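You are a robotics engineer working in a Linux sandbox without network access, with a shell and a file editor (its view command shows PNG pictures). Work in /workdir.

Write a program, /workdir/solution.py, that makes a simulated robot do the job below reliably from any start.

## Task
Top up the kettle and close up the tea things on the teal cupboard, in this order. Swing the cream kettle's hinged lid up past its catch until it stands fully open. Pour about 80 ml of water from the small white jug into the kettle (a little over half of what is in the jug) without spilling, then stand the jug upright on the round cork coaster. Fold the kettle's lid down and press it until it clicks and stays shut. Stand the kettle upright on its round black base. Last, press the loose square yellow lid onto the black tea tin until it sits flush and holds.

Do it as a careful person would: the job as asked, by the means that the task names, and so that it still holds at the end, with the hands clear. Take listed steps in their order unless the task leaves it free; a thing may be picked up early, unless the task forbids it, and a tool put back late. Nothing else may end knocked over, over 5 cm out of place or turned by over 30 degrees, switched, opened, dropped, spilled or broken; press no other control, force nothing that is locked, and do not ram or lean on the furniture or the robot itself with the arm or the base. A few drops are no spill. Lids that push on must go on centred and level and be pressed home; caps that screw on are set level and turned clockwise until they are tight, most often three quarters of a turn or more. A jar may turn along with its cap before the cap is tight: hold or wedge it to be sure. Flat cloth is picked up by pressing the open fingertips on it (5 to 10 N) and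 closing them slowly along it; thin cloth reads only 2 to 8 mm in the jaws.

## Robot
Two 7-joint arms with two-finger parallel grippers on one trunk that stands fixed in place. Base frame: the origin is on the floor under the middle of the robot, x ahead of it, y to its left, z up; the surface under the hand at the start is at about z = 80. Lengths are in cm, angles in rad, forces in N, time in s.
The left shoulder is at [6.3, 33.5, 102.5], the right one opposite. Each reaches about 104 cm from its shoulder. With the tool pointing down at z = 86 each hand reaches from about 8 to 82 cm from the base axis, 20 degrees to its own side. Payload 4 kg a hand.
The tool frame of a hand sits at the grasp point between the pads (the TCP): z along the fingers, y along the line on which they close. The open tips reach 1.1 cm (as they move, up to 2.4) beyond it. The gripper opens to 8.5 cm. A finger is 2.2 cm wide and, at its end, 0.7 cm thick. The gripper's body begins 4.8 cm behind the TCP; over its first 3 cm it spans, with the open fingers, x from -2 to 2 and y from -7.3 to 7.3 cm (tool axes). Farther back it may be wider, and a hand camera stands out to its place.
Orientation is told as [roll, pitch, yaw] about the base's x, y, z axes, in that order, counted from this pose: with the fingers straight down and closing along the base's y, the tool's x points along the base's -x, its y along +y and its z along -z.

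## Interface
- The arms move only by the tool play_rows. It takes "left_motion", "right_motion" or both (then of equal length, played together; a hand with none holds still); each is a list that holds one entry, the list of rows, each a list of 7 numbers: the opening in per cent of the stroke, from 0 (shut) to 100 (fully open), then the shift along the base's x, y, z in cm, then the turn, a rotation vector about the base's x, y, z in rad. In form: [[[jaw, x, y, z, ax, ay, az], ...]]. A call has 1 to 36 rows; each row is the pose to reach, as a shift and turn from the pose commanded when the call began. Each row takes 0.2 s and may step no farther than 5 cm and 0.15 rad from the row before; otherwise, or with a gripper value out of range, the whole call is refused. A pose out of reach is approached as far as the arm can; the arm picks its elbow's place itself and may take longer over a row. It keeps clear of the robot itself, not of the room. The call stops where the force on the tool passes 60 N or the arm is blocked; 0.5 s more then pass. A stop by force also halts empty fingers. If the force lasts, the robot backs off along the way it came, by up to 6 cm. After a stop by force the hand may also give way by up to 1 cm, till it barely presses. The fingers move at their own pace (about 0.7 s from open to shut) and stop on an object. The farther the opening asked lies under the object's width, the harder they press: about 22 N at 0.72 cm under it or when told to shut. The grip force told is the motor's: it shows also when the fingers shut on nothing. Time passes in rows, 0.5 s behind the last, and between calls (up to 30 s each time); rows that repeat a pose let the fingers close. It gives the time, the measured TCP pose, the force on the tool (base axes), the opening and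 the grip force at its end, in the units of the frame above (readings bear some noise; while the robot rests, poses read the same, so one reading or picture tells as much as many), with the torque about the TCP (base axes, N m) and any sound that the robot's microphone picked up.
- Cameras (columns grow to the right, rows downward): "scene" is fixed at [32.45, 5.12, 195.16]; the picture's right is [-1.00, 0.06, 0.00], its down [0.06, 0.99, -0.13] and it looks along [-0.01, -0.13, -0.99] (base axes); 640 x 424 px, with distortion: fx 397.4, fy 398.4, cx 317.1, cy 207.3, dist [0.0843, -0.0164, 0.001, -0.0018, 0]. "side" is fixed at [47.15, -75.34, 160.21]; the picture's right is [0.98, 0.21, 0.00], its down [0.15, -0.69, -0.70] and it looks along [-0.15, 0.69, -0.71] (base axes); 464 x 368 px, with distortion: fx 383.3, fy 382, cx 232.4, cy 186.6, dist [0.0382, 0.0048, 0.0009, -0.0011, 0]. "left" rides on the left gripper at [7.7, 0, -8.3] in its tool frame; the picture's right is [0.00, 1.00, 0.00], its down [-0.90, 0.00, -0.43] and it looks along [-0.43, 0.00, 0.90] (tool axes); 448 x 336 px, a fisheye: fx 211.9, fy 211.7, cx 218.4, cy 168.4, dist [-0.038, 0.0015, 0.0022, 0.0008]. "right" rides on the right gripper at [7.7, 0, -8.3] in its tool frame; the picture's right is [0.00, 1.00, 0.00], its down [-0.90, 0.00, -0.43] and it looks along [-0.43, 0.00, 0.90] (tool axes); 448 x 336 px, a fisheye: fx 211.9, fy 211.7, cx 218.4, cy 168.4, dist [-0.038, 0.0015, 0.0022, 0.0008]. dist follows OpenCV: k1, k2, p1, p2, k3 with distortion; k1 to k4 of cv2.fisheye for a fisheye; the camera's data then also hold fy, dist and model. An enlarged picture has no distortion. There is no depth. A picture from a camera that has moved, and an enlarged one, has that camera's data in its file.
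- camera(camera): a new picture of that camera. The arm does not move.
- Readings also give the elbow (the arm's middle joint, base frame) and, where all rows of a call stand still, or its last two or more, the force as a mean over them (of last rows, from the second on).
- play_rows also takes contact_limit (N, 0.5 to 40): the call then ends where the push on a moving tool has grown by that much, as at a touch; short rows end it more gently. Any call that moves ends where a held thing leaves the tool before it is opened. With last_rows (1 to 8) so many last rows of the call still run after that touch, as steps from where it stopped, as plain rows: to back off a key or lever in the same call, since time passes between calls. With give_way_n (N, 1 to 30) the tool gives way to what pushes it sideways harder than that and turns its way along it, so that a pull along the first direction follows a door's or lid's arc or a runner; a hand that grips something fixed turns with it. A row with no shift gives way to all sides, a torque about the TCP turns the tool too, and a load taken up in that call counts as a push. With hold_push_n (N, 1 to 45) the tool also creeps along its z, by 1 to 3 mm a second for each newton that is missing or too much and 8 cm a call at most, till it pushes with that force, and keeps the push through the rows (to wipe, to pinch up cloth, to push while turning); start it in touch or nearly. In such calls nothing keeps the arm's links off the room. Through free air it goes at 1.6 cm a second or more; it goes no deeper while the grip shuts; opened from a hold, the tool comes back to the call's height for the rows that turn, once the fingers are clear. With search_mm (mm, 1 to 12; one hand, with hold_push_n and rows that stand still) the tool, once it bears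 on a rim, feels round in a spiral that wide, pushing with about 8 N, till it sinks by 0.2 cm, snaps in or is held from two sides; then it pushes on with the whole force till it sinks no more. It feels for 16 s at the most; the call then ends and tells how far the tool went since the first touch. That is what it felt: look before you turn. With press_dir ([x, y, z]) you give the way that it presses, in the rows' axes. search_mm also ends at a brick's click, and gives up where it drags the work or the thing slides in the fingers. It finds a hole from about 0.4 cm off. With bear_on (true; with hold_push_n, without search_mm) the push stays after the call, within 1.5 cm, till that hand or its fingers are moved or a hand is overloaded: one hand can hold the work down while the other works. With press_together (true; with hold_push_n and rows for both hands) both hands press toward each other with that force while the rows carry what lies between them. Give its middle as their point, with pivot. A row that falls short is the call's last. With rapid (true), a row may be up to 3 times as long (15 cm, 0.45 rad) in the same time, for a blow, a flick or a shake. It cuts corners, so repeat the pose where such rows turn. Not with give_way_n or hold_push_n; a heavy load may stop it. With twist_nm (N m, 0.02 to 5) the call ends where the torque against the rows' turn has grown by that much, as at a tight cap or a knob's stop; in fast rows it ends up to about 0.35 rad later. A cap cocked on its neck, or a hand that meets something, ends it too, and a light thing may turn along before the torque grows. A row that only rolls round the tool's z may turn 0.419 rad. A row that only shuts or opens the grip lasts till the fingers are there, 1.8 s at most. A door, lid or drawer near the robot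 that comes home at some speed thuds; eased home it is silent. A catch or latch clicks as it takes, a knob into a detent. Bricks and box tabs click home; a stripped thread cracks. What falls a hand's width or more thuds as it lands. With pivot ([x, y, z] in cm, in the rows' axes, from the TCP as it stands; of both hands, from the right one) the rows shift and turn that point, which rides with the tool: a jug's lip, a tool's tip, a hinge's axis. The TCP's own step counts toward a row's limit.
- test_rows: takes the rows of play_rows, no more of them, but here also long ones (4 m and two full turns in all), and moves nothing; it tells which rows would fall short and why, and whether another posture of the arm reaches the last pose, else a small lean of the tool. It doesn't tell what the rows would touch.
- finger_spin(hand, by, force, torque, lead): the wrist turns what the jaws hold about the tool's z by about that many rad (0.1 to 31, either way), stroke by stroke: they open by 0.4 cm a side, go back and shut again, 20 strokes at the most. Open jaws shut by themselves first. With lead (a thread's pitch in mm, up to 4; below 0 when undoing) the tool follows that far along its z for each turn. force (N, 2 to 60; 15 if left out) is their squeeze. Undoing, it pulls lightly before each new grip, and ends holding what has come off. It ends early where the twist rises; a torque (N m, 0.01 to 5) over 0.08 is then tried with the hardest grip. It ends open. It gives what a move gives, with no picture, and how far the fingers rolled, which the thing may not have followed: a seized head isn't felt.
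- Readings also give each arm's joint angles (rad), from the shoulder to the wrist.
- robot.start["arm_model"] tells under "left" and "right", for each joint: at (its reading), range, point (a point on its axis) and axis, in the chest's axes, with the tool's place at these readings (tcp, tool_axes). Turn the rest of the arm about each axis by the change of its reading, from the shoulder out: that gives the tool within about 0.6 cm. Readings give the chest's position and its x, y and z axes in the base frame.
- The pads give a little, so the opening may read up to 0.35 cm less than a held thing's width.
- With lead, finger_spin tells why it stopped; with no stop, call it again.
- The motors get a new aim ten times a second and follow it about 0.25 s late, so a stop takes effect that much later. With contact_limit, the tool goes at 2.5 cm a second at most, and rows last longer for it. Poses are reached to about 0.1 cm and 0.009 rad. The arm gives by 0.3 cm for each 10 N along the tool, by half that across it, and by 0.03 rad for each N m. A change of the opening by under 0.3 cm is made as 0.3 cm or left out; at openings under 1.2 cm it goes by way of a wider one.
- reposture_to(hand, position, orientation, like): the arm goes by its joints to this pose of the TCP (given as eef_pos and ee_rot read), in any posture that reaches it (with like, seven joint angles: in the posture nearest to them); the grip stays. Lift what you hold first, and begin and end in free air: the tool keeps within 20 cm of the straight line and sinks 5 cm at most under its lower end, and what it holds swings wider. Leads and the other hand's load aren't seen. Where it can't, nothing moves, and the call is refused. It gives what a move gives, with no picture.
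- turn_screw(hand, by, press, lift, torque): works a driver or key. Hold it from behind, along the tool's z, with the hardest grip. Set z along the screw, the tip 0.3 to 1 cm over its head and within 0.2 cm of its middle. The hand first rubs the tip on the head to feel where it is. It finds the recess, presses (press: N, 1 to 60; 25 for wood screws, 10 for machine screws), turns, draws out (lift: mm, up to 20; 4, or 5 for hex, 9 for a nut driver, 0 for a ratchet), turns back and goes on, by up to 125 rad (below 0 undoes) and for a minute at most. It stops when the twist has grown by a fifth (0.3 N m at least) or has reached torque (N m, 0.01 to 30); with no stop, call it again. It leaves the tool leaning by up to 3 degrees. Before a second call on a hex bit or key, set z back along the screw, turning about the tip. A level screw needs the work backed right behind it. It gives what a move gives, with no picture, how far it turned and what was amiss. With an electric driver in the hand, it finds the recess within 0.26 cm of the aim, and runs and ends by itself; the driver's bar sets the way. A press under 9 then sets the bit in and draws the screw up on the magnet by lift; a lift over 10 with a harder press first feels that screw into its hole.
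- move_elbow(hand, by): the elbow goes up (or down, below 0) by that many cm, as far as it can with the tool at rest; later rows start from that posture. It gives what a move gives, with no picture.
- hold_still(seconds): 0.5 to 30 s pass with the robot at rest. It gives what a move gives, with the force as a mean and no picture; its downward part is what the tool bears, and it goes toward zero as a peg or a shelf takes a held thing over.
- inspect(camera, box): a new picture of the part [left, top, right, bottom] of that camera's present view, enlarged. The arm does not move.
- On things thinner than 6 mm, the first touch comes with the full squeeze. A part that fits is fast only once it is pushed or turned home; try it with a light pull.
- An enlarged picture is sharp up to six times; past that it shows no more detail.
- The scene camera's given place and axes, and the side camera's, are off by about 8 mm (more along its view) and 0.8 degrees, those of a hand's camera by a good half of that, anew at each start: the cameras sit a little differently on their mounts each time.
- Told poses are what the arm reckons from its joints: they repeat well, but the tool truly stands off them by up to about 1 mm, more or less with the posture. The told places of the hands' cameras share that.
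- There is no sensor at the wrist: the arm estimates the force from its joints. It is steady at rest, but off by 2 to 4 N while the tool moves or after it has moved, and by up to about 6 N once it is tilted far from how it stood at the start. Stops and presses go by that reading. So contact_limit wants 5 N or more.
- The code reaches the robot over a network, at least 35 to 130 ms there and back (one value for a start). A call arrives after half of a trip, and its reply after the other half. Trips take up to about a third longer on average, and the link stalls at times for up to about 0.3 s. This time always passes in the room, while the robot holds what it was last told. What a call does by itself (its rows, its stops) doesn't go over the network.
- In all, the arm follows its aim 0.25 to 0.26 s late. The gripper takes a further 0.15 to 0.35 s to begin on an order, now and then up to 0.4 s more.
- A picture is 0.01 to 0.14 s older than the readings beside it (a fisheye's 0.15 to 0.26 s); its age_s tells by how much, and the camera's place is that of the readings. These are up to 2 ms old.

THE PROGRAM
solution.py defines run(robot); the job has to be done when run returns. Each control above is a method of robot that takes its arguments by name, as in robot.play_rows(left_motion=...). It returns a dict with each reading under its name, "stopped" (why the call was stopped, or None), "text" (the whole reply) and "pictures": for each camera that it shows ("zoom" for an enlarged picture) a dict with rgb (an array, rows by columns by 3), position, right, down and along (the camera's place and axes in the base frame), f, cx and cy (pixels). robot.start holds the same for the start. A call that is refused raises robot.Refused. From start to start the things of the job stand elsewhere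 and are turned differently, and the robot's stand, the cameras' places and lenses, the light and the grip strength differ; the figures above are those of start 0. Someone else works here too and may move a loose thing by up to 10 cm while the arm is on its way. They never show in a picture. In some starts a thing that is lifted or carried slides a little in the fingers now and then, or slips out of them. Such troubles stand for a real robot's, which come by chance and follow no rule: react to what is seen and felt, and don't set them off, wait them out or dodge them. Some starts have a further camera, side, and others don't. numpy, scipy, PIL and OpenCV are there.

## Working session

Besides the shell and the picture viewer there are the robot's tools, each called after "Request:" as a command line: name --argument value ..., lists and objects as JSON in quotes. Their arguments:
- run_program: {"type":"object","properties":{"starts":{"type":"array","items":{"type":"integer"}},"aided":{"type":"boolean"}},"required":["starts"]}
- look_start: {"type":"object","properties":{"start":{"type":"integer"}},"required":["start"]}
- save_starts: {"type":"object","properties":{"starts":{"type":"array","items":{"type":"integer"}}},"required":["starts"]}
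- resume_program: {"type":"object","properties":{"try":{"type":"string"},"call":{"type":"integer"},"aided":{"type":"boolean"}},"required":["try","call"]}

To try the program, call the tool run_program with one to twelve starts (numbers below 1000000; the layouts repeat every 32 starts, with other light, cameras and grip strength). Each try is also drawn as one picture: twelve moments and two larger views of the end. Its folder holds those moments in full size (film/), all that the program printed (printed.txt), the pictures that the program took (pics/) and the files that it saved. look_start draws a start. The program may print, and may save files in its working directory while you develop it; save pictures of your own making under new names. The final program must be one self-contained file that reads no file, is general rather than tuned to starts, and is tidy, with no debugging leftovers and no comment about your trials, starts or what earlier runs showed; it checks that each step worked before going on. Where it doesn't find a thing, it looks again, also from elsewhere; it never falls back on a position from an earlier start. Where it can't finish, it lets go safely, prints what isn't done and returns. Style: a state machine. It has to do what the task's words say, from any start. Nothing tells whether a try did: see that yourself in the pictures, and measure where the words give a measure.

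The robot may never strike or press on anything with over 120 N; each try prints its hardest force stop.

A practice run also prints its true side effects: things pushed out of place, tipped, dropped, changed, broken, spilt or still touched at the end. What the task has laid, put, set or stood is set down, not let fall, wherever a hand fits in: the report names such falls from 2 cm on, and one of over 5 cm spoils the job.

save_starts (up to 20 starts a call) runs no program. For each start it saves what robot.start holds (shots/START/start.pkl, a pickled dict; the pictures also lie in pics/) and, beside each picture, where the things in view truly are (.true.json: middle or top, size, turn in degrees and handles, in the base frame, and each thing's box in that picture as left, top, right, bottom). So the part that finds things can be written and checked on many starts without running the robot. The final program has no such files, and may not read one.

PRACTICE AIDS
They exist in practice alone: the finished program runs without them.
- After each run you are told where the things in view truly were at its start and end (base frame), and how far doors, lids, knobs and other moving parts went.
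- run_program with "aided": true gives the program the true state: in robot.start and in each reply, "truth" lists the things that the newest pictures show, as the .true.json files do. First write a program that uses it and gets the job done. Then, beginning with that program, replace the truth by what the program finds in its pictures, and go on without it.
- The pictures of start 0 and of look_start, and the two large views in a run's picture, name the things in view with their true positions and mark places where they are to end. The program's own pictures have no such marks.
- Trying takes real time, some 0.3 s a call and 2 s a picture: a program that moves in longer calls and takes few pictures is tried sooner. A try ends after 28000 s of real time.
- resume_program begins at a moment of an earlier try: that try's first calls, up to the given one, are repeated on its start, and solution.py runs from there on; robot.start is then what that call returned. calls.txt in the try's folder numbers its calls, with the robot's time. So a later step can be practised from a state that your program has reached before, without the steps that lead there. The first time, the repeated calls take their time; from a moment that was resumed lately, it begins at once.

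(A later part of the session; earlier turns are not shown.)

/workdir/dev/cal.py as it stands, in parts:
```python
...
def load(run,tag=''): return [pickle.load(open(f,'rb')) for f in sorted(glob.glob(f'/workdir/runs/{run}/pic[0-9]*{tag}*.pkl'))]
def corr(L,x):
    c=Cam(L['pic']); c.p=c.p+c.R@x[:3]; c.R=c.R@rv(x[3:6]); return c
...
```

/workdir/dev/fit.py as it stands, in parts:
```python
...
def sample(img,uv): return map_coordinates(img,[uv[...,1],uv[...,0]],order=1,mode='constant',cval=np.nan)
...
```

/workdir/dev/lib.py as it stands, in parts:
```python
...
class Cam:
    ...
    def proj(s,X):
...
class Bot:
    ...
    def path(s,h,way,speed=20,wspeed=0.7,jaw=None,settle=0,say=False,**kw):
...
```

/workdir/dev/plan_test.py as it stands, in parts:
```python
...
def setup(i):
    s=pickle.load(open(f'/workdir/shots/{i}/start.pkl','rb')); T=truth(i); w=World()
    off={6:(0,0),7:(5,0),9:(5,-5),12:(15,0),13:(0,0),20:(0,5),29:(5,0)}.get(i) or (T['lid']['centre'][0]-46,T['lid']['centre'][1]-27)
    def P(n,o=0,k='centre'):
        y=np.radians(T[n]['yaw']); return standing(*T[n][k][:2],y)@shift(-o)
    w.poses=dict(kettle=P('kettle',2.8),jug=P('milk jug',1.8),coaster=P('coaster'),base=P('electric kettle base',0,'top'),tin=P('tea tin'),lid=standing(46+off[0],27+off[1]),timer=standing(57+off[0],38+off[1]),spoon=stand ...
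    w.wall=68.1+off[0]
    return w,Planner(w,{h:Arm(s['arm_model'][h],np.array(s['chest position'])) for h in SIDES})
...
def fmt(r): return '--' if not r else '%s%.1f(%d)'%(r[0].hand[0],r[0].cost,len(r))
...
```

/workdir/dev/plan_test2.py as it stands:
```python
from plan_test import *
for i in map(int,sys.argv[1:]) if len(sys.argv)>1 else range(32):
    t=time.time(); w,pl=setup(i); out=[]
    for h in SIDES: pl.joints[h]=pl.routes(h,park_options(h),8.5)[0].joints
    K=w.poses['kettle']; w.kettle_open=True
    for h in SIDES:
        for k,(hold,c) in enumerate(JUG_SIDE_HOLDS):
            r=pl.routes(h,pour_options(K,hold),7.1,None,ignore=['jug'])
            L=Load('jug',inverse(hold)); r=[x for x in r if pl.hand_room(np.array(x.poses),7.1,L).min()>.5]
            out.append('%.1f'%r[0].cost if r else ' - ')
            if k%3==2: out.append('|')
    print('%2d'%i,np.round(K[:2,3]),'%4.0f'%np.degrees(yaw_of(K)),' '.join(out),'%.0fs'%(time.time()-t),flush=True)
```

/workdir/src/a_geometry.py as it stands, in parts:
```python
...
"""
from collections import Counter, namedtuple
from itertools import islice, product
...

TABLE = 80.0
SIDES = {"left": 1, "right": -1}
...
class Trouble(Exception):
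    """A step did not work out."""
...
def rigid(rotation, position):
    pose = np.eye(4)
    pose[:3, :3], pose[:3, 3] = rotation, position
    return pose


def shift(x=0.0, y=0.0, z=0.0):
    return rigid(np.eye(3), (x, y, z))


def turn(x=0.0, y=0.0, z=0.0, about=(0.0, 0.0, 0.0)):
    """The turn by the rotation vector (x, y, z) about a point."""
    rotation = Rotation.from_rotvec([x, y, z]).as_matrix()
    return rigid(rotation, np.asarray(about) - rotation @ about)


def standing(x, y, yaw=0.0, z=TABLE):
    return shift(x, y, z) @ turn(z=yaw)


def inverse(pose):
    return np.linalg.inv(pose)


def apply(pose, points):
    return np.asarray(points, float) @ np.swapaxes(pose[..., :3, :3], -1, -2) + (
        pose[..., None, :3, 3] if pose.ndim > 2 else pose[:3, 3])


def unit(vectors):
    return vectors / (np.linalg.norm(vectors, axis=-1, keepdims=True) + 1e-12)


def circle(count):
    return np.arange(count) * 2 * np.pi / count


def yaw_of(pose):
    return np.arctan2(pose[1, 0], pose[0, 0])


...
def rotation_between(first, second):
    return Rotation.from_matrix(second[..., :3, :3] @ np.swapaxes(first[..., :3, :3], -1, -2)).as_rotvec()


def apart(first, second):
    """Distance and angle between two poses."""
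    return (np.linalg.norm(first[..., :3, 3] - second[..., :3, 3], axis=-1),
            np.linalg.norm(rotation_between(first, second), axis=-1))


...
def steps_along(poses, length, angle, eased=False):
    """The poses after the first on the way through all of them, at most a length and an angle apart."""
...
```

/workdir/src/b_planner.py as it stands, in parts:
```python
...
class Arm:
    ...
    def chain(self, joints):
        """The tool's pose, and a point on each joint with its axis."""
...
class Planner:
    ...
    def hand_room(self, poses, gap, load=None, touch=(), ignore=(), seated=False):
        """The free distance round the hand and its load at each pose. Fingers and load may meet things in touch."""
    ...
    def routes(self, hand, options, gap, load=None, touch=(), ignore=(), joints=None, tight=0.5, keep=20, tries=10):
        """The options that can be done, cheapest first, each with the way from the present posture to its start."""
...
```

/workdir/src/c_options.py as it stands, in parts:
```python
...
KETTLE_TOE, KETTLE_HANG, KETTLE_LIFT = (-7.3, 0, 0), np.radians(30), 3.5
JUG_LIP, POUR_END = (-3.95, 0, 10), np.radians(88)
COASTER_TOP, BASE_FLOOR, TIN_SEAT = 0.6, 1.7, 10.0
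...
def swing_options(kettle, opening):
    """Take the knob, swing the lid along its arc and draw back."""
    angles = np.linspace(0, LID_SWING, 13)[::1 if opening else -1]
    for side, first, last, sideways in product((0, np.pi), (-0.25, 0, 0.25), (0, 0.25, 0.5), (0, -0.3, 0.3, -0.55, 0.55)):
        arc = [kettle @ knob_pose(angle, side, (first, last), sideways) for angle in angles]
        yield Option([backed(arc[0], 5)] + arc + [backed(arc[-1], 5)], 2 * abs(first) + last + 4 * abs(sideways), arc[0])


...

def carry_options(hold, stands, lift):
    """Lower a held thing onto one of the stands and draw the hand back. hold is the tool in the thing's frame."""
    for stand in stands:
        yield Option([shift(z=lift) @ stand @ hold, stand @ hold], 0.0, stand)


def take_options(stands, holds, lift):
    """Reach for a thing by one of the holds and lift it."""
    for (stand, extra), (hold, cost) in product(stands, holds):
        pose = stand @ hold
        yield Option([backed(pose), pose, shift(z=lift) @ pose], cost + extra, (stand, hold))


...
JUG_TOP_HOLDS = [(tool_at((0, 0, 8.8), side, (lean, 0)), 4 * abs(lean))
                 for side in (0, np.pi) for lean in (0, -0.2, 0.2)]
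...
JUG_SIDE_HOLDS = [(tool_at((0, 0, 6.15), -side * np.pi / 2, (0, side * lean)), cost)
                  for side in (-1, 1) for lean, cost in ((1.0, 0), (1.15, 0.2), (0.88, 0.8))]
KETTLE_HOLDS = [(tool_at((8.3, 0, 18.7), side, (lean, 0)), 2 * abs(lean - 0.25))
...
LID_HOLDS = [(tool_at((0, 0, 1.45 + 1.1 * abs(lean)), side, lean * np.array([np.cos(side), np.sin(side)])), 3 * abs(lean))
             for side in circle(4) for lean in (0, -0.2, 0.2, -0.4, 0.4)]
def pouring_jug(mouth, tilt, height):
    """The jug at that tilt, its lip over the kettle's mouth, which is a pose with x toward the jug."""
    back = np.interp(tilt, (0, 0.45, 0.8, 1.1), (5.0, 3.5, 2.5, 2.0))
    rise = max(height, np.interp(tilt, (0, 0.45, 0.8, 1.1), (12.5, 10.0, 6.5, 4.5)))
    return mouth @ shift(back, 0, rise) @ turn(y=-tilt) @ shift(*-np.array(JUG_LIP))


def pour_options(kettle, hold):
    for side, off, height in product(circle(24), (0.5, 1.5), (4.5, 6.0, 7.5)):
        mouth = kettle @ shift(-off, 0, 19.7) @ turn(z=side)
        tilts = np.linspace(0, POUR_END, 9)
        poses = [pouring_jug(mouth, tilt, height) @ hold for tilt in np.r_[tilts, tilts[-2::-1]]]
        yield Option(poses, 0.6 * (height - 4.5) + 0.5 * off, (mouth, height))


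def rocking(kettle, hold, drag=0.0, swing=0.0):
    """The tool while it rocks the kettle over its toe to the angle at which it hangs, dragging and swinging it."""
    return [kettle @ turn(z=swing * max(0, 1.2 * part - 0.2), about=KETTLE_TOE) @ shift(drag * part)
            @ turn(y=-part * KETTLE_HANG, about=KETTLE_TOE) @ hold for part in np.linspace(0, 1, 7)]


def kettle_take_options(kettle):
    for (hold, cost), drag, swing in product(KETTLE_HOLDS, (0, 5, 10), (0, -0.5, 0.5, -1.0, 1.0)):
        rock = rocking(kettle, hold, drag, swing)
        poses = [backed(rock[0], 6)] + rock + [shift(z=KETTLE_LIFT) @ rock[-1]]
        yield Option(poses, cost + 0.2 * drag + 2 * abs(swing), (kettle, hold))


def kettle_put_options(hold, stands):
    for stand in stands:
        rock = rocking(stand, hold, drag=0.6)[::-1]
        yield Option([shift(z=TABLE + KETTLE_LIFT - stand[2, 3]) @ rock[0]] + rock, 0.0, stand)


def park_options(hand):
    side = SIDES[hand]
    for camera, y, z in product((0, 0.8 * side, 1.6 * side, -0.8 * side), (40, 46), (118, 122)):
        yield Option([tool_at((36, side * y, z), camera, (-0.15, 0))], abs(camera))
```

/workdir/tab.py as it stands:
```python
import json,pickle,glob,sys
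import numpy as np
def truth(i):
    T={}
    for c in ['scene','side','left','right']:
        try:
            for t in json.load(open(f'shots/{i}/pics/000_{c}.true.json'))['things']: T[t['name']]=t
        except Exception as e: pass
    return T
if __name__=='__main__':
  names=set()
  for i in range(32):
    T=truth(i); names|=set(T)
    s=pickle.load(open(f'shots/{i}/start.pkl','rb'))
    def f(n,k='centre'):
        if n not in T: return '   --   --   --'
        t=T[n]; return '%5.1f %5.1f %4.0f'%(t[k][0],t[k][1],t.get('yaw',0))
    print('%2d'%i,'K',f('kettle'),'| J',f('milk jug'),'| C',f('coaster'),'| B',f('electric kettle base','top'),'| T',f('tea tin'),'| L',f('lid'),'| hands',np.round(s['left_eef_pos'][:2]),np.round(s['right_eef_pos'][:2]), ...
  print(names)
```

```bash
cd /workdir; cat > dev/prof.py <<'E'
import sys; sys.path.insert(0,'/workdir/dev')
from fit import *
x=np.load('runs/005_start25/xp.npy'); Ls=load('005_start25','jug')
T=Ls[0]['truth']['milk jug']; print(T); y=D(T['yaw']); U=A(np.cos(y),np.sin(y),0); J=A(*T['centre'][:2],80)-1.8*U
zs=np.arange(0.25,10.1,.5); a=np.linspace(0,2*np.pi,180)
for L in Ls:
    c=corr(L,x); im=cv2.GaussianBlur(L['pic']['rgb'].astype(np.float32),(0,0),.7); m=(im[...,1]-im[...,0]); 
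    d=c.p-J; print(np.round(d,1),'rel az %.0f'%np.degrees(np.arctan2(np.cross(U,d)[2],U@d)))
    side=np.cross([0,0,1],unit(d*A(1,1,0)))
    for s in(-1,1):
        out=[]
        for z in zs:
            best=0
            for r in np.arange(1.5,4.5,.02):
                P=J+np.c_[r*np.cos(a),r*np.sin(a),np.full_like(a,z)]; P=P[(P-J)@side*s>0.3*r]
                if np.nanmax(sample(m,c.proj(P)))>20: break
                best=r
            out.append(best)
        print(' '.join('%.2f'%v for v in out))
print(' '.join('%.2f'%v for v in zs))
E
python dev/prof.py
```

```text
{'name': 'milk jug', 'centre': [33.2, 10.4, 85.0], 'size': [11.5, 7.5, 10.0], 'yaw': 173.0, 'tilt': 0, 'foot_top_z': [80.0, 90.0], 'handles': [[27.9, 11.0, 86.4]]}
[-2.7 -0.4 32.6] rel az 16
3.84 3.78 3.70 3.64 3.58 3.50 3.42 3.34 3.26 3.18 3.10 3.00 2.90 2.82 2.72 2.62 2.52 2.42 2.32 2.22
4.48 4.48 4.48 4.48 4.48 4.42 4.32 4.22 4.12 4.02 3.92 3.82 3.72 3.62 3.52 3.44 3.34 3.24 3.14 3.04
[-17.3  -0.4  26.8] rel az 8
3.06 3.22 3.36 3.46 3.50 3.48 3.42 3.32 3.22 3.10 2.98 2.84 2.72 2.66 2.64 2.70 2.76 2.82 2.66 2.20
3.60 3.78 3.94 4.08 4.20 4.22 4.16 4.08 3.96 3.86 3.74 3.62 3.52 3.46 3.42 3.44 3.50 3.56 3.28 2.86
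[-1.2 18.3 25.8] rel az -79
2.20 2.52 2.82 3.22 3.50 3.72 3.88 3.96 4.06 4.12 4.08 4.00 3.90 3.78 3.68 3.56 3.48 3.44 3.44 3.50
1.80 2.04 2.22 2.40 2.54 2.72 2.86 3.00 3.18 3.10 3.06 2.98 2.86 2.74 2.62 2.54 2.56 2.66 2.62 2.44
[-1.3 26.  19.4] rel az -80
1.80 2.46 3.12 3.48 3.60 3.74 3.90 4.02 4.10 4.12 4.08 4.00 3.88 3.78 3.68 3.60 3.52 3.50 3.60 3.76
1.54 2.06 2.36 2.66 2.72 2.84 3.04 3.34 3.24 3.18 3.14 3.04 2.94 2.82 2.70 2.62 2.62 2.90 3.56 4.48
[-1.2  6.6 31.8] rel az -73
2.76 2.82 2.88 2.94 3.02 3.08 3.14 3.20 3.26 3.34 3.40 3.46 3.52 3.58 3.64 3.58 3.52 3.46 3.40 3.36
2.56 2.62 2.68 2.74 2.80 2.86 2.90 2.96 3.02 3.04 3.06 3.08 3.10 3.12 3.14 3.02 2.92 2.84 2.74 2.66
[ 6.2  0.9 31.3] rel az -165
3.42 3.38 3.32 3.26 3.20 3.14 3.08 3.02 2.96 2.90 2.84 2.80 2.76 2.72 2.68 2.62 2.56 2.48 2.36 2.22
4.22 4.26 4.28 4.32 4.34 4.38 4.42 4.44 4.40 4.34 4.28 4.24 4.18 4.14 3.98 3.80 3.62 3.42 3.24 2.70
0.25 0.75 1.25 1.75 2.25 2.75 3.25 3.75 4.25 4.75 5.25 5.75 6.25 6.75 7.25 7.75 8.25 8.75 9.25 9.75
```

```bash
cd /workdir; cat runs/005_start25/solution.py; python - <<'E'
import sys; sys.path.insert(0,'/workdir/dev')
from fit import *
for r in('004_start25','005_start25'):
    print(np.load(f'runs/{r}/xp.npy')); print([(L['cam'],L['tag']) for L in load(r)][:6])
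print(np.load('runs/004_start25/x.npy'))
E
```

```text
import sys; sys.path.insert(0,'/workdir/dev')
from lib import *
def run(robot):
    b=Bot(robot); T=b.truth
    C=A(*T['coaster']['centre'][:2],80.6)
    def axis(n,d):
        t=T[n]; y=D(t['yaw']); return A(t['centre'][0]-d*np.cos(y),t['centre'][1]-d*np.sin(y),t['centre'][2])
    J=A(*T['milk jug']['centre']); K=A(*T['kettle']['centre']); B=A(*T['electric kettle base']['top']); Tn=A(*T['tea tin']['centre']); L=A(*T['lid']['centre'])
    def shot(h,X,yaw,lean,az,dist,off,rad,tag):
        R=down(yaw,lean,az); p=view(X,R,dist,off); print(tag,p)
        b.go(h,A(*b.cmd[h][0][:2],max(b.cmd[h][0][2],108)))
        b.path(h,[(A(p[0],p[1],max(p[2],108)),R),(p,R)],settle=2,say=True); b.zoom(h,X,rad,tag)
    b.go('right',A(30,-45,122),settle=2)
    b.insp('right',[90,180,170,290],'finger'); b.insp('right',[265,180,345,290],'finger')
    shot('left',J+A(0,0,3),0,0,0,24,.44,6.5,'jug')
    shot('left',J,0,.35,3.14,26,.2,7.5,'jug')
    shot('left',J,1.57,.75,1.57,27,.44,7.5,'jug')
    shot('left',J,1.57,1.1,1.57,29,.44,7.5,'jug')
    b.zoom('left',K,14,'kettle')
    shot('left',J+A(0,0,3),1.57,.3,1.57,24,.44,6.5,'jug')
    shot('left',J+A(0,0,3),3.14,.3,0,24,.44,6.5,'jug')
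    shot('left',L,0,0,0,22,.2,6.5,'lid')
    shot('left',L,0,.7,3.14,24,.2,6.5,'lid')
    shot('left',Tn+A(0,0,5.6),0,0,0,22,.2,6.5,'tin')
    shot('left',Tn,0,.7,3.14,28,.2,8.5,'tin')
    shot('left',A(54.3,-8.5,100),0,0,0,24,.3,9,'kettle')
    b.zoom('left',K+A(0,0,8),13,'kettle')
    b.go('left',A(36,10,118),down(0))
    shot('right',B,0,0,0,30,.3,10.5,'base')
    shot('right',B,0,.7,3.14,30,.2,10.5,'base')
    shot('right',A(54.3,-8.5,100),-1.57,.9,-1.7,26,.44,9,'kettle')
    b.zoom('right',K+A(0,0,2),14,'kettle'); b.zoom('right',A(52.7,-8.5,101.5),3,'kettle')
    shot('right',K,-1.57,1.15,-1.7,36,.44,14,'kettle')
    R=down(-1.57,1.57,-1.57); b.go('right',A(40,-25,125),R,settle=2); b.zoom('right',A(34,10,134),24,'hand');b.zoom('right',A(33,10,126),12,'hand')
    b.go('left',R=down(1.57),settle=2); b.zoom('right',A(34,10,134),24,'hand');b.zoom('right',A(36,10,126),12,'hand')
    b.grip('left',0,settle=2); b.zoom('right',A(36,10,126),12,'hand')
[ 0.105  0.017 -0.681 -0.001 -0.012 -0.004]
[('left', 'finger'), ('left', 'finger'), ('left', 'coaster'), ('left', 'coaster'), ('left', 'coaster'), ('left', 'coaster')]
[-0.672 -0.52  -0.714  0.007 -0.    -0.007]
[('right', 'finger'), ('right', 'finger'), ('left', 'jug'), ('left', 'jug'), ('left', 'jug'), ('left', 'jug')]
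[ 0.111  0.018 -0.693  0.001 -0.011 -0.002]
```

```bash
cd /workdir; sed -i "s#runs/005_start25/xp.npy#runs/004_start25/xp.npy#" dev/prof.py; python dev/prof.py
```

```text
{'name': 'milk jug', 'centre': [33.2, 10.4, 85.0], 'size': [11.5, 7.5, 10.0], 'yaw': 173.0, 'tilt': 0, 'foot_top_z': [80.0, 90.0], 'handles': [[27.9, 11.0, 86.4]]}
[-2.2  0.3 32.8] rel az -2
3.94 3.92 3.90 3.86 3.84 3.80 3.78 3.74 3.70 3.66 3.60 3.56 3.50 3.46 3.40 3.36 3.30 3.26 3.20 3.12
3.96 3.94 3.90 3.88 3.86 3.82 3.80 3.76 3.72 3.66 3.62 3.56 3.50 3.44 3.40 3.34 3.28 3.24 3.18 3.12
[-17.    0.4  27.2] rel az 6
2.78 2.94 3.12 3.30 3.48 3.64 3.76 3.80 3.78 3.70 3.60 3.48 3.36 3.24 3.12 3.04 3.02 3.04 3.12 3.18
2.72 2.88 3.06 3.22 3.38 3.52 3.62 3.66 3.64 3.54 3.44 3.34 3.22 3.10 2.98 2.90 2.86 2.88 2.94 3.00
[-2.  18.8 25.6] rel az -77
3.06 3.24 3.44 3.58 3.66 3.76 3.82 3.84 3.80 3.70 3.58 3.46 3.34 3.24 3.14 3.08 3.08 3.12 3.22 3.34
2.74 2.92 3.06 3.24 3.40 3.54 3.70 3.64 3.60 3.52 3.40 3.30 3.18 3.12 3.12 3.20 3.22 3.06 2.98 3.02
[-2.  26.4 19. ] rel az -79
2.94 3.14 3.24 3.40 3.54 3.66 3.76 3.78 3.74 3.66 3.56 3.46 3.36 3.24 3.14 3.10 3.12 3.24 3.42 3.64
2.72 3.04 3.18 3.28 3.44 3.70 3.76 3.68 3.68 3.58 3.50 3.38 3.26 3.18 3.12 3.24 3.64 4.48 4.48 4.22
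[-2.   7.2 31.8] rel az -68
3.52 3.58 3.64 3.70 3.74 3.80 3.86 3.82 3.74 3.68 3.62 3.54 3.48 3.42 3.38 3.32 3.28 3.26 3.24 3.10
3.46 3.52 3.56 3.62 3.68 3.72 3.74 3.76 3.80 3.76 3.66 3.56 3.48 3.40 3.34 3.28 3.22 3.16 3.12 3.04
[ 5.8  0.2 31.6] rel az -171
3.22 3.26 3.30 3.34 3.36 3.40 3.42 3.42 3.44 3.40 3.36 3.28 3.24 3.18 3.12 3.06 3.02 2.96 2.92 2.88
3.36 3.40 3.44 3.48 3.52 3.56 3.60 3.62 3.66 3.70 3.74 3.72 3.64 3.58 3.52 3.46 3.40 3.36 3.30 3.26
0.25 0.75 1.25 1.75 2.25 2.75 3.25 3.75 4.25 4.75 5.25 5.75 6.25 6.75 7.25 7.75 8.25 8.75 9.25 9.75
```

```bash
cd /workdir; cat > src/d_controls.py <<'E'
# ----------------------------------------------------------------------------- moving

# The length and the angle of one row.
BRISK, STEADY, GENTLE, CREEP = (4.5, 0.12), (2.6, 0.09), (1.2, 0.06), (0.4, 0.03)


class Slipped(Trouble):
    """A held thing left the fingers."""


class Controls:
    """The robot's controls, in terms of tool poses."""

    def __init__(self, robot, planner):
        self.robot, self.planner = robot, planner
        self.readings = dict(robot.start)
        self.openings = {hand: 8.5 for hand in SIDES}
        self.clicks = 0

    def call(self, control, **arguments):
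        try:
            reply = getattr(self.robot, control)(**arguments)
        except self.robot.Refused as refusal:
            raise Trouble(f"{control} was refused: {refusal}")
        self.readings.update(reply)
        self.clicks += "click" in reply["text"]
        for hand in SIDES:
            self.planner.joints[hand] = np.array(self.readings[f"{hand}_joint angles"])
        return reply

    def pose(self, hand):
        rotation = Rotation.from_euler("xyz", self.readings[f"{hand}_ee_rot"]).as_matrix()
        return rigid(rotation @ FINGERS_DOWN, self.readings[f"{hand}_eef_pos"])

    def gap(self, hand):
        return self.readings[f"{hand}_finger_gap"]

    def force(self, hand):
        return np.array(self.readings[f"{hand}_wrist_force"])

    def play(self, hand, steps, **limits):
        """Play one row for each pose, and tell why the call was stopped, if it was."""
        start, steps = self.pose(hand), np.asarray(steps)
        rows = np.c_[np.full(len(steps), self.openings[hand] / 0.085), steps[:, :3, 3] - start[:3, 3],
                     rotation_between(start, steps)]
        reply = self.call("play_rows", **{f"{hand}_motion": [rows.clip(max=100).tolist()]}, **limits)
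        if "left the tool" in reply["text"]:
            raise Slipped("the thing slipped out of the fingers")
        return reply["stopped"]

    def move(self, hand, poses, pace, rest=0, **limits):
        """Go through the poses and rest for some rows. With limits, tell whether they ended the move."""
        steps = steps_along([self.pose(hand)] + list(poses), pace[0] / 2, pace[1] / 2)
        while len(steps):
            start = self.pose(hand)
            fits = apart(start, steps[:2 * (33 - rest)])[1] < 2.0
            count = len(fits) if fits.all() else fits.argmin()
            rows = steps_along([start] + list(steps[:count]), *pace, eased=True)
            steps = steps[count:]
            stopped = self.play(hand, np.concatenate([rows] + [rows[-1:]] * rest)[:36], **limits)
            if stopped and limits:
                return True
            distance, angle = apart(self.pose(hand), rows[-1])
            if stopped or distance > 1.5 or angle > 0.1:
                raise Trouble(f"the {hand} hand did not get where it should ({stopped or 'it fell short'})")
        return False

    def wait(self, hand, rows, **limits):
        return self.play(hand, [self.pose(hand)] * rows, **limits)

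    def grip(self, hand, opening):
        """Drive the fingers to an opening and give the one they reach."""
        self.openings[hand] = opening
        self.wait(hand, 5)
        return self.gap(hand)


E
python - <<'E'
import numpy as np
Z=np.array([.25,.75,1.25,1.75,2.25,2.75,3.25,3.75,4.25,4.75,5.25,5.75,6.25,6.75,7.25,7.75,8.25,8.75,9.25,9.75])
R=np.array([2.78,2.93,3.10,3.26,3.43,3.58,3.69,3.73,3.71,3.62,3.52,3.41,3.29,3.17,3.05,2.97,2.94,2.96,3.03,3.09])
g=np.arange(-4,4,.05)+.025; z=np.arange(0,10,.05)+.025
X,Y,H=np.meshgrid(g,g,z,indexing='ij')
for wall,floor,lip in((.3,.5,(-3.7,9.9)),(.3,.5,(-2.8,10)),(.4,.5,(-3.7,9.9))):
    m=(np.hypot(X,Y)<np.interp(H,Z,R)-wall)&(H>floor); x,h=X[m],H[m]
    print('level',[int((h<l).sum()*.05**3) for l in (2,3,4,5,6,10)])
    for t in range(40,95,5):
        a=np.radians(t); up=x*np.sin(a)+h*np.cos(a); sill=max(lip[0]*np.sin(a)+lip[1]*np.cos(a),max(-(R-wall)[-6:]*np.sin(a)+Z[-6:]*np.cos(a)))
        print(t,int((up<sill).sum()*.05**3),end='; ')
    print()
E
```

```text
level [36, 69, 105, 141, 172, 268]
40 205; 45 191; 50 173; 55 153; 60 129; 65 103; 70 77; 75 54; 80 34; 85 18; 90 7; 
level [36, 69, 105, 141, 172, 268]
40 211; 45 198; 50 180; 55 159; 60 135; 65 108; 70 81; 75 57; 80 35; 85 18; 90 7; 
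level [34, 64, 98, 132, 161, 251]
40 194; 45 182; 50 166; 55 147; 60 125; 65 100; 70 76; 75 53; 80 33; 85 18; 90 7; 
```

```bash
cd /workdir; python - <<'E'
import re
s=open('src/c_options.py').read()
s=s.replace("np.radians(88)","np.radians(80)")
s=s.replace("for lean, cost in ((1.0, 0), (1.15, 0.2), (0.88, 0.8))]","for lean, cost in ((1.0, 0), (1.15, 0.1), (1.3, 0.3), (0.88, 0.8))]")
s=s.replace('''    for side, off, height in product(circle(24), (0.5, 1.5), (4.5, 6.0, 7.5)):
        mouth = kettle @ shift(-off, 0, 19.7) @ turn(z=side)
''','''    for side, off, height in product(circle(24), (0.5, 2.0), (4.0, 5.5, 7.0)):
        mouth = kettle @ shift(-off, 0, 19.7) @ turn(z=side)
''').replace("0.6 * (height - 4.5)","0.6 * (height - 4.0)").replace("(12.5, 10.0, 6.5, 4.5)","(12.5, 10.0, 6.5, 4.0)")
open('src/c_options.py','w').write(s)
s=open('dev/plan_test2.py').read()
s=s.replace("r=pl.routes(h,pour_options(K,hold),7.1,None,ignore=['jug'])\n            L=Load('jug',inverse(hold)); r=[x for x in r if pl.hand_room(np.array(x.poses),7.1,L).min()>.5]","L=Load('jug',inverse(hold)); r=pl.routes(h,[o for o in pour_options(K,hold) if pl.hand_room(steps_along(o.poses[:9],2,.1),7.1,L).min()>.5],7.1,None,ignore=['jug'])").replace("k%3==2","k%4==3")
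s=s.replace("from plan_test import","import sys; sys.path.insert(0,'/workdir/dev')\nfrom plan_test import")
open('dev/plan_test2.py','w').write(s)
E
(python dev/plan_test2.py 2 3 5 6 9 11 0 1 & python dev/plan_test2.py 13 14 19 22 27 29 12 4; wait)
```

```text
 2 [ 56. -12.]  178  -   -   -   -  |  -   -   -   -  |  -   -   -   -  |  -   -   -   -  | 4s
13 [ 58. -10.]  108  -   -   -   -  |  -   -   -   -  |  -   -  6.0  -  |  -   -   -   -  | 4s
 3 [ 50. -11.]  163  -   -   -   -  |  -   -   -   -  |  -   -   -   -  |  -   -   -   -  | 4s
14 [ 45. -14.] -179  -   -   -   -  |  -   -  6.0  -  |  -   -  6.2  -  |  -   -   -   -  | 4s
 5 [ 53. -10.]  180  -   -   -   -  |  -   -   -   -  |  -   -   -   -  |  -   -   -   -  | 4s
19 [ 56. -13.]  159  -   -   -   -  |  -   -   -   -  |  -   -   -   -  |  -   -   -   -  | 4s
22 [59. -2.]  117  -   -   -   -  |  -   -   -   -  |  -   -   -   -  |  -   -   -   -  | 4s
 6 [41. -9.]  172  -   -   -   -  |  -   -   -   -  |  -   -  4.9  -  |  -   -   -   -  | 4s
 9 [ 64. -15.] -154  -   -   -   -  |  -   -   -   -  |  -   -   -   -  |  -   -   -   -  | 4s
27 [45. -3.] -175  -   -   -   -  |  -   -   -   -  |  -   -   -   -  |  -   -   -   -  | 4s
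29 [62. -7.]  160  -   -   -   -  |  -   -   -   -  |  -   -   -   -  |  -   -   -   -  | 4s
11 [35. -5.]   -2 6.3  -   -  6.8 |  -   -   -   -  |  -   -   -   -  |  -   -   -   -  | 6s
 0 [ 38. -13.]  177  -   -   -   -  | 4.9 4.5 4.2 7.4 |  -  4.3 4.6  -  |  -   -   -   -  | 5s
12 [61. -5.]    0 2.7 2.7 2.9 2.3 | 2.7 3.3 3.9 2.9 | 2.2 3.0 3.3 2.1 | 3.0 2.6 3.0 2.2 | 10s
 1 [ 46. -17.]   90  -   -   -   -  |  -   -   -   -  | 4.3 5.1 4.0  -  | 3.0 3.3 3.4 3.2 | 6s
 4 [ 53. -15.]   -2 2.7 2.7 3.3 3.4 | 3.5 3.5 3.9 4.0 | 4.8 4.0 4.8 3.5 | 3.8 3.8 3.7 3.5 | 9s
```

```bash
cd /workdir; python - <<'E'
s=open('src/c_options.py').read()
s=s.replace('''def carry_options(hold, stands, lift):
    """Lower a held thing onto one of the stands and draw the hand back. hold is the tool in the thing's frame."""
    for stand in stands:
        yield Option([shift(z=lift) @ stand @ hold, stand @ hold], 0.0, stand)
''','''def put_options(hold, stands, lift):
    """Lower a held thing onto one of the stands and draw the hand back. hold is the tool in the thing's frame."""
    for stand, cost in stands:
        yield Option([shift(z=lift) @ stand @ hold, stand @ hold], cost, stand)


def all_round(pose, count):
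    return [(pose @ turn(z=angle), 0.0) for angle in circle(count)]
''')
s=s.replace('''def kettle_put_options(hold, stands):
    for stand in stands:
        rock = rocking(stand, hold, drag=0.6)[::-1]
        yield Option([shift(z=TABLE + KETTLE_LIFT - stand[2, 3]) @ rock[0]] + rock, 0.0, stand)''','''def kettle_put_options(hold, stands):
    for stand, cost in stands:
        rock = rocking(stand, hold)[::-1]
        yield Option([shift(z=TABLE + KETTLE_LIFT - stand[2, 3]) @ rock[0]] + rock, cost, stand)''')
open('src/c_options.py','w').write(s)
E
cat > src/g_choices.py <<'E'
# ----------------------------------------------------------------------------- looking ahead

KNOB_OPENING, HANDLE_OPENING, JUG_WIDTH = 4.6, 5.0, 7.1
JUG_LIFT, LID_LIFT = 2.0, 3.0


class Choices:
    """Chooses hands, holds and places so that the steps that follow can be done too."""

    def __init__(self, world, planner):
        self.world, self.planner = world, planner

    @contextmanager
    def supposing(self, kettle_open=None, **poses):
        before = dict(self.world.poses), self.world.kettle_open
        self.world.poses.update(poses)
        if kettle_open is not None:
            self.world.kettle_open = kettle_open
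        try:
            yield
        finally:
            self.world.poses, self.world.kettle_open = before

    def either_hand(self, options, gap, **how):
        options = list(options)
        routes = [route for hand in SIDES for route in self.planner.routes(hand, options, gap, **how)]
        return sorted(routes, key=lambda route: route.cost)

    def swings(self, opening, **how):
        return self.either_hand(swing_options(self.world.poses["kettle"], opening), KNOB_OPENING, touch=["kettle"], **how)

    def pours(self, hand, hold, **how):
        options = pour_options(self.world.poses["kettle"], hold)
        return self.planner.routes(hand, options, JUG_WIDTH, Load("jug", inverse(hold)), **how)

    def puts(self, name, hand, hold, stands, onto=(), **how):
        load = Load(name, inverse(hold))
        if name == "kettle":
            return self.planner.routes(hand, kettle_put_options(hold, stands), HANDLE_OPENING, load, touch=onto, **how)
        options = put_options(hold, stands, JUG_LIFT if name == "jug" else LID_LIFT)
        return self.planner.routes(hand, options, 8.5, load, touch=onto, **how)

    def takes(self, name, **how):
        pose = self.world.poses[name]
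        if name == "kettle":
            return self.either_hand(kettle_take_options(pose), HANDLE_OPENING, touch=[name], **how)
        holds, lift = (JUG_TOP_HOLDS, JUG_LIFT) if name == "jug" else (LID_HOLDS, LID_LIFT)
        return self.either_hand(take_options([(pose, 0)], holds, lift), 8.5, touch=[name], **how)

    def transfers(self, name, stands, onto=(), **how):
        """Pairs of routes that take a thing and put it on one of the stands, the cheapest first."""
        pairs = [(take, put) for take in varied(self.takes(name, **how), 6)
                 for put in self.puts(name, take.hand, take.detail[1], stands, onto, joints=take.joints, **how)]
        return sorted(pairs, key=lambda pair: pair[0].cost + pair[1].cost)

    def stands_on(self, name):
        height, count = {"coaster": (COASTER_TOP, 24), "base": (BASE_FLOOR, 24), "tin": (TIN_SEAT, 4)}[name]
        return all_round(self.world.poses[name] @ shift(z=height), count)

    def free_stands(self, name, spacing, count):
        """Places on the bare top where a thing could stand, costed by their distance from where it is."""
        here = self.world.poses[name]
        spheres = np.array(SPHERES[name])
        front = self.world.wall - CUPBOARD_DEPTH + (11 if name == "kettle" else 6)
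        spots = [here[:2, 3]] + list(product(np.arange(front, self.world.wall - 6, spacing), np.arange(-30, 31, spacing)))
        stands = np.array([standing(x, y, yaw) for (x, y), yaw in product(spots, circle(count))])
        centres = apply(stands, spheres[:, :3])
        room = self.world.room(centres, spheres[:, 3], {name: np.True_}, np.True_).min(axis=1)
        return [(stand, apart(here, stand)[0] / 8) for stand in stands[room > 1.5]]

    def pouring_take(self, **how):
        """A way to take the jug from the side, where it stands, that lets it be poured and set on the coaster."""
        options = take_options([(self.world.poses["jug"], 0)], JUG_SIDE_HOLDS, JUG_LIFT)
        for take in self.either_hand(options, 8.5, touch=["jug"], **how):
            hold = take.detail[1]
            for pour in self.pours(take.hand, hold, joints=take.joints, **how)[:2]:
                if self.puts("jug", take.hand, hold, self.stands_on("coaster"), ["coaster"], joints=pour.joints, **how):
                    return take

    def pouring_holds(self, **how):
        """The hands and holds with which the kettle could be filled, the best first."""
        found = []
        for hand, (hold, cost) in product(SIDES, JUG_SIDE_HOLDS):
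            tool = self.planner.arms[hand].chain(self.planner.joints[hand][None])[0][0]
            options = [option for option in pour_options(self.world.poses["kettle"], hold)
                       if self.planner.hand_room(np.array(option.poses[:9]), JUG_WIDTH, Load("jug", inverse(hold))).min() > how["tight"]]
            routes = self.planner.routes(hand, options, JUG_WIDTH, ignore=["jug"], keep=10, **how)
            if routes:
                found.append((routes[0].cost + cost, hand, hold))
        return sorted(found, key=lambda entry: entry[0])

    def jug_move(self, **how):
        """Routes that move the jug to where it can be taken for pouring."""
        stands = self.free_stands("jug", 7.0, 12)
        tried = []
        for _, hand, hold in self.pouring_holds(**how)[:5]:
            options = take_options(stands, [(hold, 0)], JUG_LIFT)
            for take in self.planner.routes(hand, options, 8.5, ignore=["jug"], keep=40, tries=5, **how)[:6]:
                stand = take.detail[0]
                if any(stand is other for other in tried):
                    continue
                tried.append(stand)
                with self.supposing(jug=stand):
                    works = self.pouring_take(**how)
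                pairs = works and self.transfers("jug", [(stand, 0)], **how)
                if pairs:
                    return pairs[0]

    def kettle_serves(self, **how):
        """Whether the kettle can be opened, filled, closed and carried from where it stands."""
        with self.supposing(kettle_open=True):
            holds = self.pouring_holds(**how)
            if len(holds) < 2 or holds[0][0] > 5:
                return False
        with self.supposing(kettle_open=False):
            return bool(self.swings(True, tight=0.5) and self.takes("kettle", tight=0.5))

    def kettle_move(self, **how):
        """Routes that move the kettle to where it serves."""
        stands = [(stand, cost + 1.5 * (1 - stand[0, 0])) for stand, cost in self.free_stands("kettle", 6.0, 12)]
        tried = []
        for take, put in self.transfers("kettle", stands, tight=0.3, keep=40, tries=5):
            if len(tried) < 25 and not any(put.detail is other for other in tried):
                tried.append(put.detail)
                with self.supposing(kettle=put.detail):
                    if self.kettle_serves(**how):
                        return take, put


def varied(routes, count):
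    """The first of the routes that differ in their hand or hold."""
    firsts = {}
    for route in routes:
        firsts.setdefault((route.hand, id(route.detail[1])), route)
    return list(firsts.values())[:count]


E
sed -i 's/^from collections import Counter, namedtuple/from collections import Counter, namedtuple\nfrom contextlib import contextmanager/; s/^TABLE = 80.0/TABLE, CUPBOARD_DEPTH = 80.0, 43.8/' src/a_geometry.py
cat > dev/plan_test3.py <<'E'
import sys; sys.path.insert(0,'/workdir/dev')
from plan_test import *
exec(open('/workdir/src/g_choices.py').read())
def pp(P): return '(%.0f %.0f %.0f)'%(P[0,3],P[1,3],np.degrees(yaw_of(P)))
def pr(p): return '%s%.1f+%.1f'%(p[0].hand[0],p[0].cost,p[1].cost)
for i in map(int,sys.argv[1:]):
    t=time.time(); w,pl=setup(i); out=[pp(w.poses['kettle'])]; c=Choices(w,pl)
    for h in SIDES: pl.joints[h]=pl.routes(h,park_options(h),8.5)[0].joints
    if not c.kettle_serves(tight=1.0):
        m=c.kettle_move(tight=1.0)
        if m: w.poses['kettle']=m[1].detail; out.append('kmove '+pr(m)+pp(m[1].detail))
        else: out.append('NO-KMOVE')
    out.append('open '+fmt(c.swings(True,tight=.3))); w.kettle_open=True
    if not c.pouring_take(tight=.8):
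        m=c.jug_move(tight=.8)
        if m: out.append('jmove '+pr(m)+pp(w.poses['jug'])+pp(m[1].detail)); w.poses['jug']=m[1].detail
        else: out.append('NO-JMOVE')
    tk=c.pouring_take(tight=.4)
    if tk:
        p=c.pours(tk.hand,tk.detail[1],joints=tk.joints,tight=.4); out.append('take %s%.1f pour %s'%(tk.hand[0],tk.cost,fmt(p))+(' h%.1f'%p[0].detail[1] if p else ''))
    else: out.append('NO-TAKE')
    w.poses['jug']=w.poses['coaster']
    out.append('close '+fmt(c.swings(False,tight=.3))); w.kettle_open=False
    m=c.transfers('kettle',c.stands_on('base'),['base'],tight=.3); out.append('kettle '+(pr(m[0]) if m else 'NO')); w.poses['kettle']=w.poses['base']
    m=c.transfers('lid',c.stands_on('tin'),['tin'],tight=.2); out.append('lid '+(pr(m[0]) if m else 'NO'))
    print(i,' | '.join(out),'%.0fs'%(time.time()-t),flush=True)
E
export OMP_NUM_THREADS=1; (python dev/plan_test3.py $(seq 0 2 31) > v/p0.txt 2>&1 & python dev/plan_test3.py $(seq 1 2 31) > v/p1.txt 2>&1; wait); sort -n v/p0.txt v/p1.txt
```

```text
0 (38 -13 177) | open r0.4(36) | jmove l1.2+0.6(57 3 -177)(57 3 90) | take l3.0 pour -- | close r1.1(36) | kettle r0.6+1.4 | lid l0.9+2.7 25s
1 (46 -17 90) | open r0.5(33) | NO-JMOVE | NO-TAKE | close r1.3(25) | kettle r0.4+0.4 | lid l0.9+1.2 27s
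2 (56 -12 178) | kmove r1.9+3.2(53 -18 -90) | open r0.6(20) | jmove r0.4+0.6(32 4 -91)(32 4 150) | take l2.3 pour l3.4(3) h4.0 | close r1.3(20) | kettle NO | lid l0.3+0.4 28s
3 (50 -11 163) | kmove r1.0+2.2(47 -12 -60) | open r0.5(20) | jmove l0.3+1.0(38 9 -29)(38 9 150) | take l1.9 pour l2.5(15) h5.5 | close r1.2(20) | kettle r0.4+1.4 | lid l0.3+0.4 27s
4 (53 -15 -2) | open r2.7(7) | jmove r0.4+0.9(31 1 3)(31 1 150) | take l1.8 pour l3.8(5) h4.0 | close r3.6(8) | kettle r1.5+0.4 | lid l0.3+0.5 19s
5 (53 -10 180) | kmove r2.0+2.4(47 -12 -60) | open r0.6(20) | jmove r0.4+0.5(30 4 -100)(30 4 150) | take l2.2 pour l2.1(18) h5.5 | close r1.2(20) | kettle r0.4+0.5 | lid l0.9+1.9 29s
6 (41 -9 172) | kmove r1.1+0.9(41 -9 0) | open r0.8(30) | NO-JMOVE | NO-TAKE | close r1.6(22) | kettle r0.9+0.4 | lid l1.0+0.4 28s
7 (59 -5 27) | NO-KMOVE | open l3.2(13) | take r4.3 pour r4.3(2) h5.5 | close l4.9(8) | kettle NO | lid l0.3+2.5 10s
8 (55 -18 -56) | open r1.5(20) | jmove r0.3+0.2(44 4 58)(51 -2 90) | take l3.2 pour l2.3(18) h5.5 | close r2.4(20) | kettle r1.0+0.4 | lid l0.3+0.6 20s
9 (64 -15 -154) | kmove r2.9+2.6(58 -18 -90) | open r1.0(20) | jmove l0.4+0.3(42 3 107)(42 3 150) | take l1.7 pour l2.9(8) h5.5 | close r1.9(20) | kettle r1.0+3.1 | lid l0.3+0.9 22s
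10 (53 -17 28) | open r2.7(17) | jmove r0.3+0.4(32 -1 89)(30 -9 30) | take r3.1 pour r4.7(10) h5.5 | close r4.7(13) | kettle r1.9+1.2 | lid l0.3+0.4 17s
11 (35 -5 -2) | kmove r0.5+0.4(35 -5 30) | open r0.5(32) | NO-JMOVE | NO-TAKE | close r1.3(26) | kettle r0.9+0.4 | lid l0.2+0.3 30s
12 (61 -5 0) | kmove r2.7+0.8(56 -6 0) | open r3.0(12) | NO-JMOVE | NO-TAKE | close r5.4(10) | kettle r1.6+1.1 | lid l1.1+2.5 52s
13 (58 -10 108) | kmove r2.9+2.4(53 -12 90) | open r1.6(40) | jmove l0.6+0.8(32 5 26)(30 -2 -150) | take r3.0 pour r4.7(1) h4.0 | close r2.6(30) | kettle r1.1+0.4 | lid l0.7+1.5 20s
14 (45 -14 -179) | kmove r1.0+1.6(45 -14 -30) | open r0.5(14) | take l1.8 pour l2.5(9) h5.5 | close r1.3(12) | kettle r0.6+0.4 | lid l0.9+3.2 19s
15 (35 -9 -21) | open r0.5(26) | jmove l0.4+0.2(47 11 -165)(47 11 180) | take l2.1 pour l3.9(10) h4.0 | close r1.1(24) | kettle r0.4+0.4 | lid l0.3+0.5 17s
16 (40 -8 -96) | open r0.5(34) | jmove l1.8+1.3(43 8 43)(43 8 150) | take l2.0 pour l2.5(18) h5.5 | close r1.1(28) | kettle r1.0+0.4 | lid l0.3+0.8 20s
17 (52 -4 -3) | open r2.4(10) | take r4.4 pour r4.4(3) h4.0 | close r4.3(7) | kettle r1.5+0.7 | lid l0.3+0.4 11s
18 (59 -14 96) | open r1.5(32) | jmove r0.4+0.2(42 -4 -169)(35 -2 -150) | take r2.1 pour r4.4(3) h4.0 | close r3.2(22) | kettle r1.4+0.8 | lid l1.1+0.5 14s
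19 (56 -13 159) | kmove r1.7+3.4(53 -18 90) | open r1.1(26) | jmove r0.4+0.3(33 3 -102)(30 -9 -150) | take r2.7 pour r4.3(3) h4.0 | close r2.0(18) | kettle r0.9+0.4 | lid l0.3+0.3 23s
20 (53 -1 95) | open l1.2(40) | NO-JMOVE | NO-TAKE | close l2.2(30) | kettle r1.7+0.4 | lid l1.0+1.4 32s
21 (54 -7 28) | open l2.5(15) | jmove r0.4+1.7(36 -14 102)(36 -14 -150) | take r2.7 pour r2.9(19) h5.5 | close l4.1(10) | kettle NO | lid l0.6+1.8 18s
22 (59 -2 117) | kmove l2.4+2.6(53 0 90) | open l1.1(39) | jmove l0.4+0.5(33 -9 99)(33 -9 -150) | take r2.5 pour r3.0(8) h5.5 | close l2.2(30) | kettle r2.0+0.4 | lid l0.3+0.6 22s
23 (46 -15 0) | open r0.8(15) | jmove r0.5+0.9(38 1 -11)(30 -2 150) | take l2.1 pour l3.5(2) h4.0 | close r1.6(17) | kettle r0.9+0.5 | lid l0.3+0.4 22s
24 (50 -7 27) | open l1.7(22) | jmove l0.3+0.9(43 12 100)(44 12 -90) | take r2.2 pour r3.9(6) h5.5 | close l3.4(16) | kettle r1.3+0.5 | lid l0.9+2.3 20s
25 (54 -9 2) | open l4.9(4) | jmove r0.4+0.2(35 10 173)(35 10 150) | take l1.8 pour l3.5(5) h4.0 | close l6.0(4) | kettle r3.1+0.4 | lid l0.9+3.3 19s
26 (46 -10 0) | open r1.2(23) | jmove l0.4+0.4(45 8 -150)(37 5 150) | take l1.9 pour l3.7(1) h4.0 | close r2.1(21) | kettle r0.9+0.3 | lid l0.3+0.5 19s
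27 (45 -3 -175) | kmove r1.2+2.5(41 -6 -60) | open r0.4(24) | jmove l0.3+0.3(40 13 149)(40 13 180) | take l3.1 pour l3.4(19) h5.5 | close r1.1(24) | kettle r0.4+0.4 | lid l0.2+0.5 33s
28 (52 -24 13) | open r2.1(13) | jmove r0.3+0.6(35 -6 16)(44 -2 60) | take r2.4 pour r3.7(19) h5.5 | close r3.0(11) | kettle r3.1+0.6 | lid l0.9+0.4 17s
29 (62 -7 160) | kmove r2.5+3.1(62 -7 -90) | open r2.1(22) | take r2.7 pour -- | close r3.9(20) | kettle r2.5+0.6 | lid l0.3+1.8 14s
30 (35 -10 -4) | kmove r0.4+0.4(35 -10 -30) | open r0.3(26) | jmove l0.3+0.6(46 8 -88)(46 8 180) | take l2.1 pour l3.0(15) h5.5 | close r1.0(23) | kettle r0.3+0.4 | lid l3.3+1.4 33s
31 (55 -7 -7) | open r4.1(6) | jmove r0.3+0.5(31 -2 86)(30 -9 150) | take l2.1 pour l2.5(6) h5.5 | close r4.6(5) | kettle r2.9+0.5 | lid l1.1+0.7 16s
```

```bash
cd /workdir; python - <<'E'
import pickle,numpy as np
np.set_printoptions(precision=2,suppress=True,linewidth=200)
s=pickle.load(open('shots/0/start.pkl','rb'))
for h in('left','right'):
    m=s['arm_model'][h]
    for k in m: print(h,k,np.array(m[k]).round(2).tolist())
E
cat dev/ikfit.py | head -30
```

```text
left at [0.54, 0.04, 0.0, 1.3, 0.0, 1.8, 2.61]
left range [[-3.05, 3.05], [-2.2, 2.2], [-3.05, 3.05], [0.03, 2.53], [-3.05, 3.05], [-2.04, 2.04], [-3.05, 3.05]]
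left point [[6.0, 33.0, -12.84], [6.27, 33.46, 0.0], [7.36, 33.56, 21.02], [7.79, 32.56, 42.04], [24.97, 21.7, 46.71], [33.85, 16.44, 49.08], [33.84, 16.43, 32.33]]
left axis [[0.0, 0.0, -1.0], [0.51, 0.86, 0.0], [0.04, -0.02, 1.0], [0.51, 0.86, 0.0], [0.84, -0.49, 0.22], [0.51, 0.86, 0.0], [0.0, 0.0, -1.0]]
import sys; sys.path.insert(0,'/workdir/dev')
from lib import *
class Arm:
    def __init__(s,m,chest=A(0,0,102.48)):
        s.q0=np.array(m['at']); s.pt=np.array(m['point'])+chest; s.ax=np.array([unit(a) for a in m['axis']]); s.tcp=np.array(m['tcp'])+chest; s.R=np.array(m['tool_axes']).T; s.rng=np.array(m['range'])
    def fk(s,q):
        R=np.eye(3); t=np.zeros(3); P=[];Ax=[]
        for i in range(7):
            P.append(R@s.pt[i]+t); Ax.append(R@s.ax[i]); M=rv(Ax[-1]*(q[i]-s.q0[i])); t=M@(t-P[-1])+P[-1]; R=M@R
        p=R@s.tcp+t; P=np.array(P);Ax=np.array(Ax)
        return p,R@s.R,np.vstack([np.cross(Ax,p-P).T/100,Ax.T]),P
if __name__=='__main__':
  for run in ('014_start0','014_start1'):
    h,am,log=pickle.load(open(f'runs/{run}/ik.pkl','rb')); arm=Arm(am[h]); print(h)
    for a,b in zip(log,log[1:]):
        q=a['q'].copy(); p0,Ra,_,_=arm.fk(q); p1,Rb,_,_=arm.fk(b['q']); w=logr(Rb@Ra.T)
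        for k in np.linspace(0,1,21)[1:]:
            for it in range(2):
                p,R,J,_=arm.fk(q); e=np.r_[(p0+(p1-p0)*k-p)/100,logr(rv(w*k)@Ra@R.T)]; q+=np.linalg.pinv(J)@e
        n=np.linalg.svd(J)[2][-1]; n*=np.sign(n[2])
        print('%-5s'%b['tag'],'%.1f'%(b['t']-a['t']),np.round(b['q'],2),'null %+.3f'%(n@(b['q']-q)),np.round(n,2),'err %.1f'%np.linalg.norm(p1-b['pose'][0]),'reach' if 'out of reach' in b['text'] else '')Traceback (most recent call last):
  File "<stdin>", line 6, in <module>
numpy._core._exceptions._UFuncOutputCastingError: Cannot cast ufunc 'multiply' output from dtype('float64') to dtype('bool') with casting rule 'same_kind'
```

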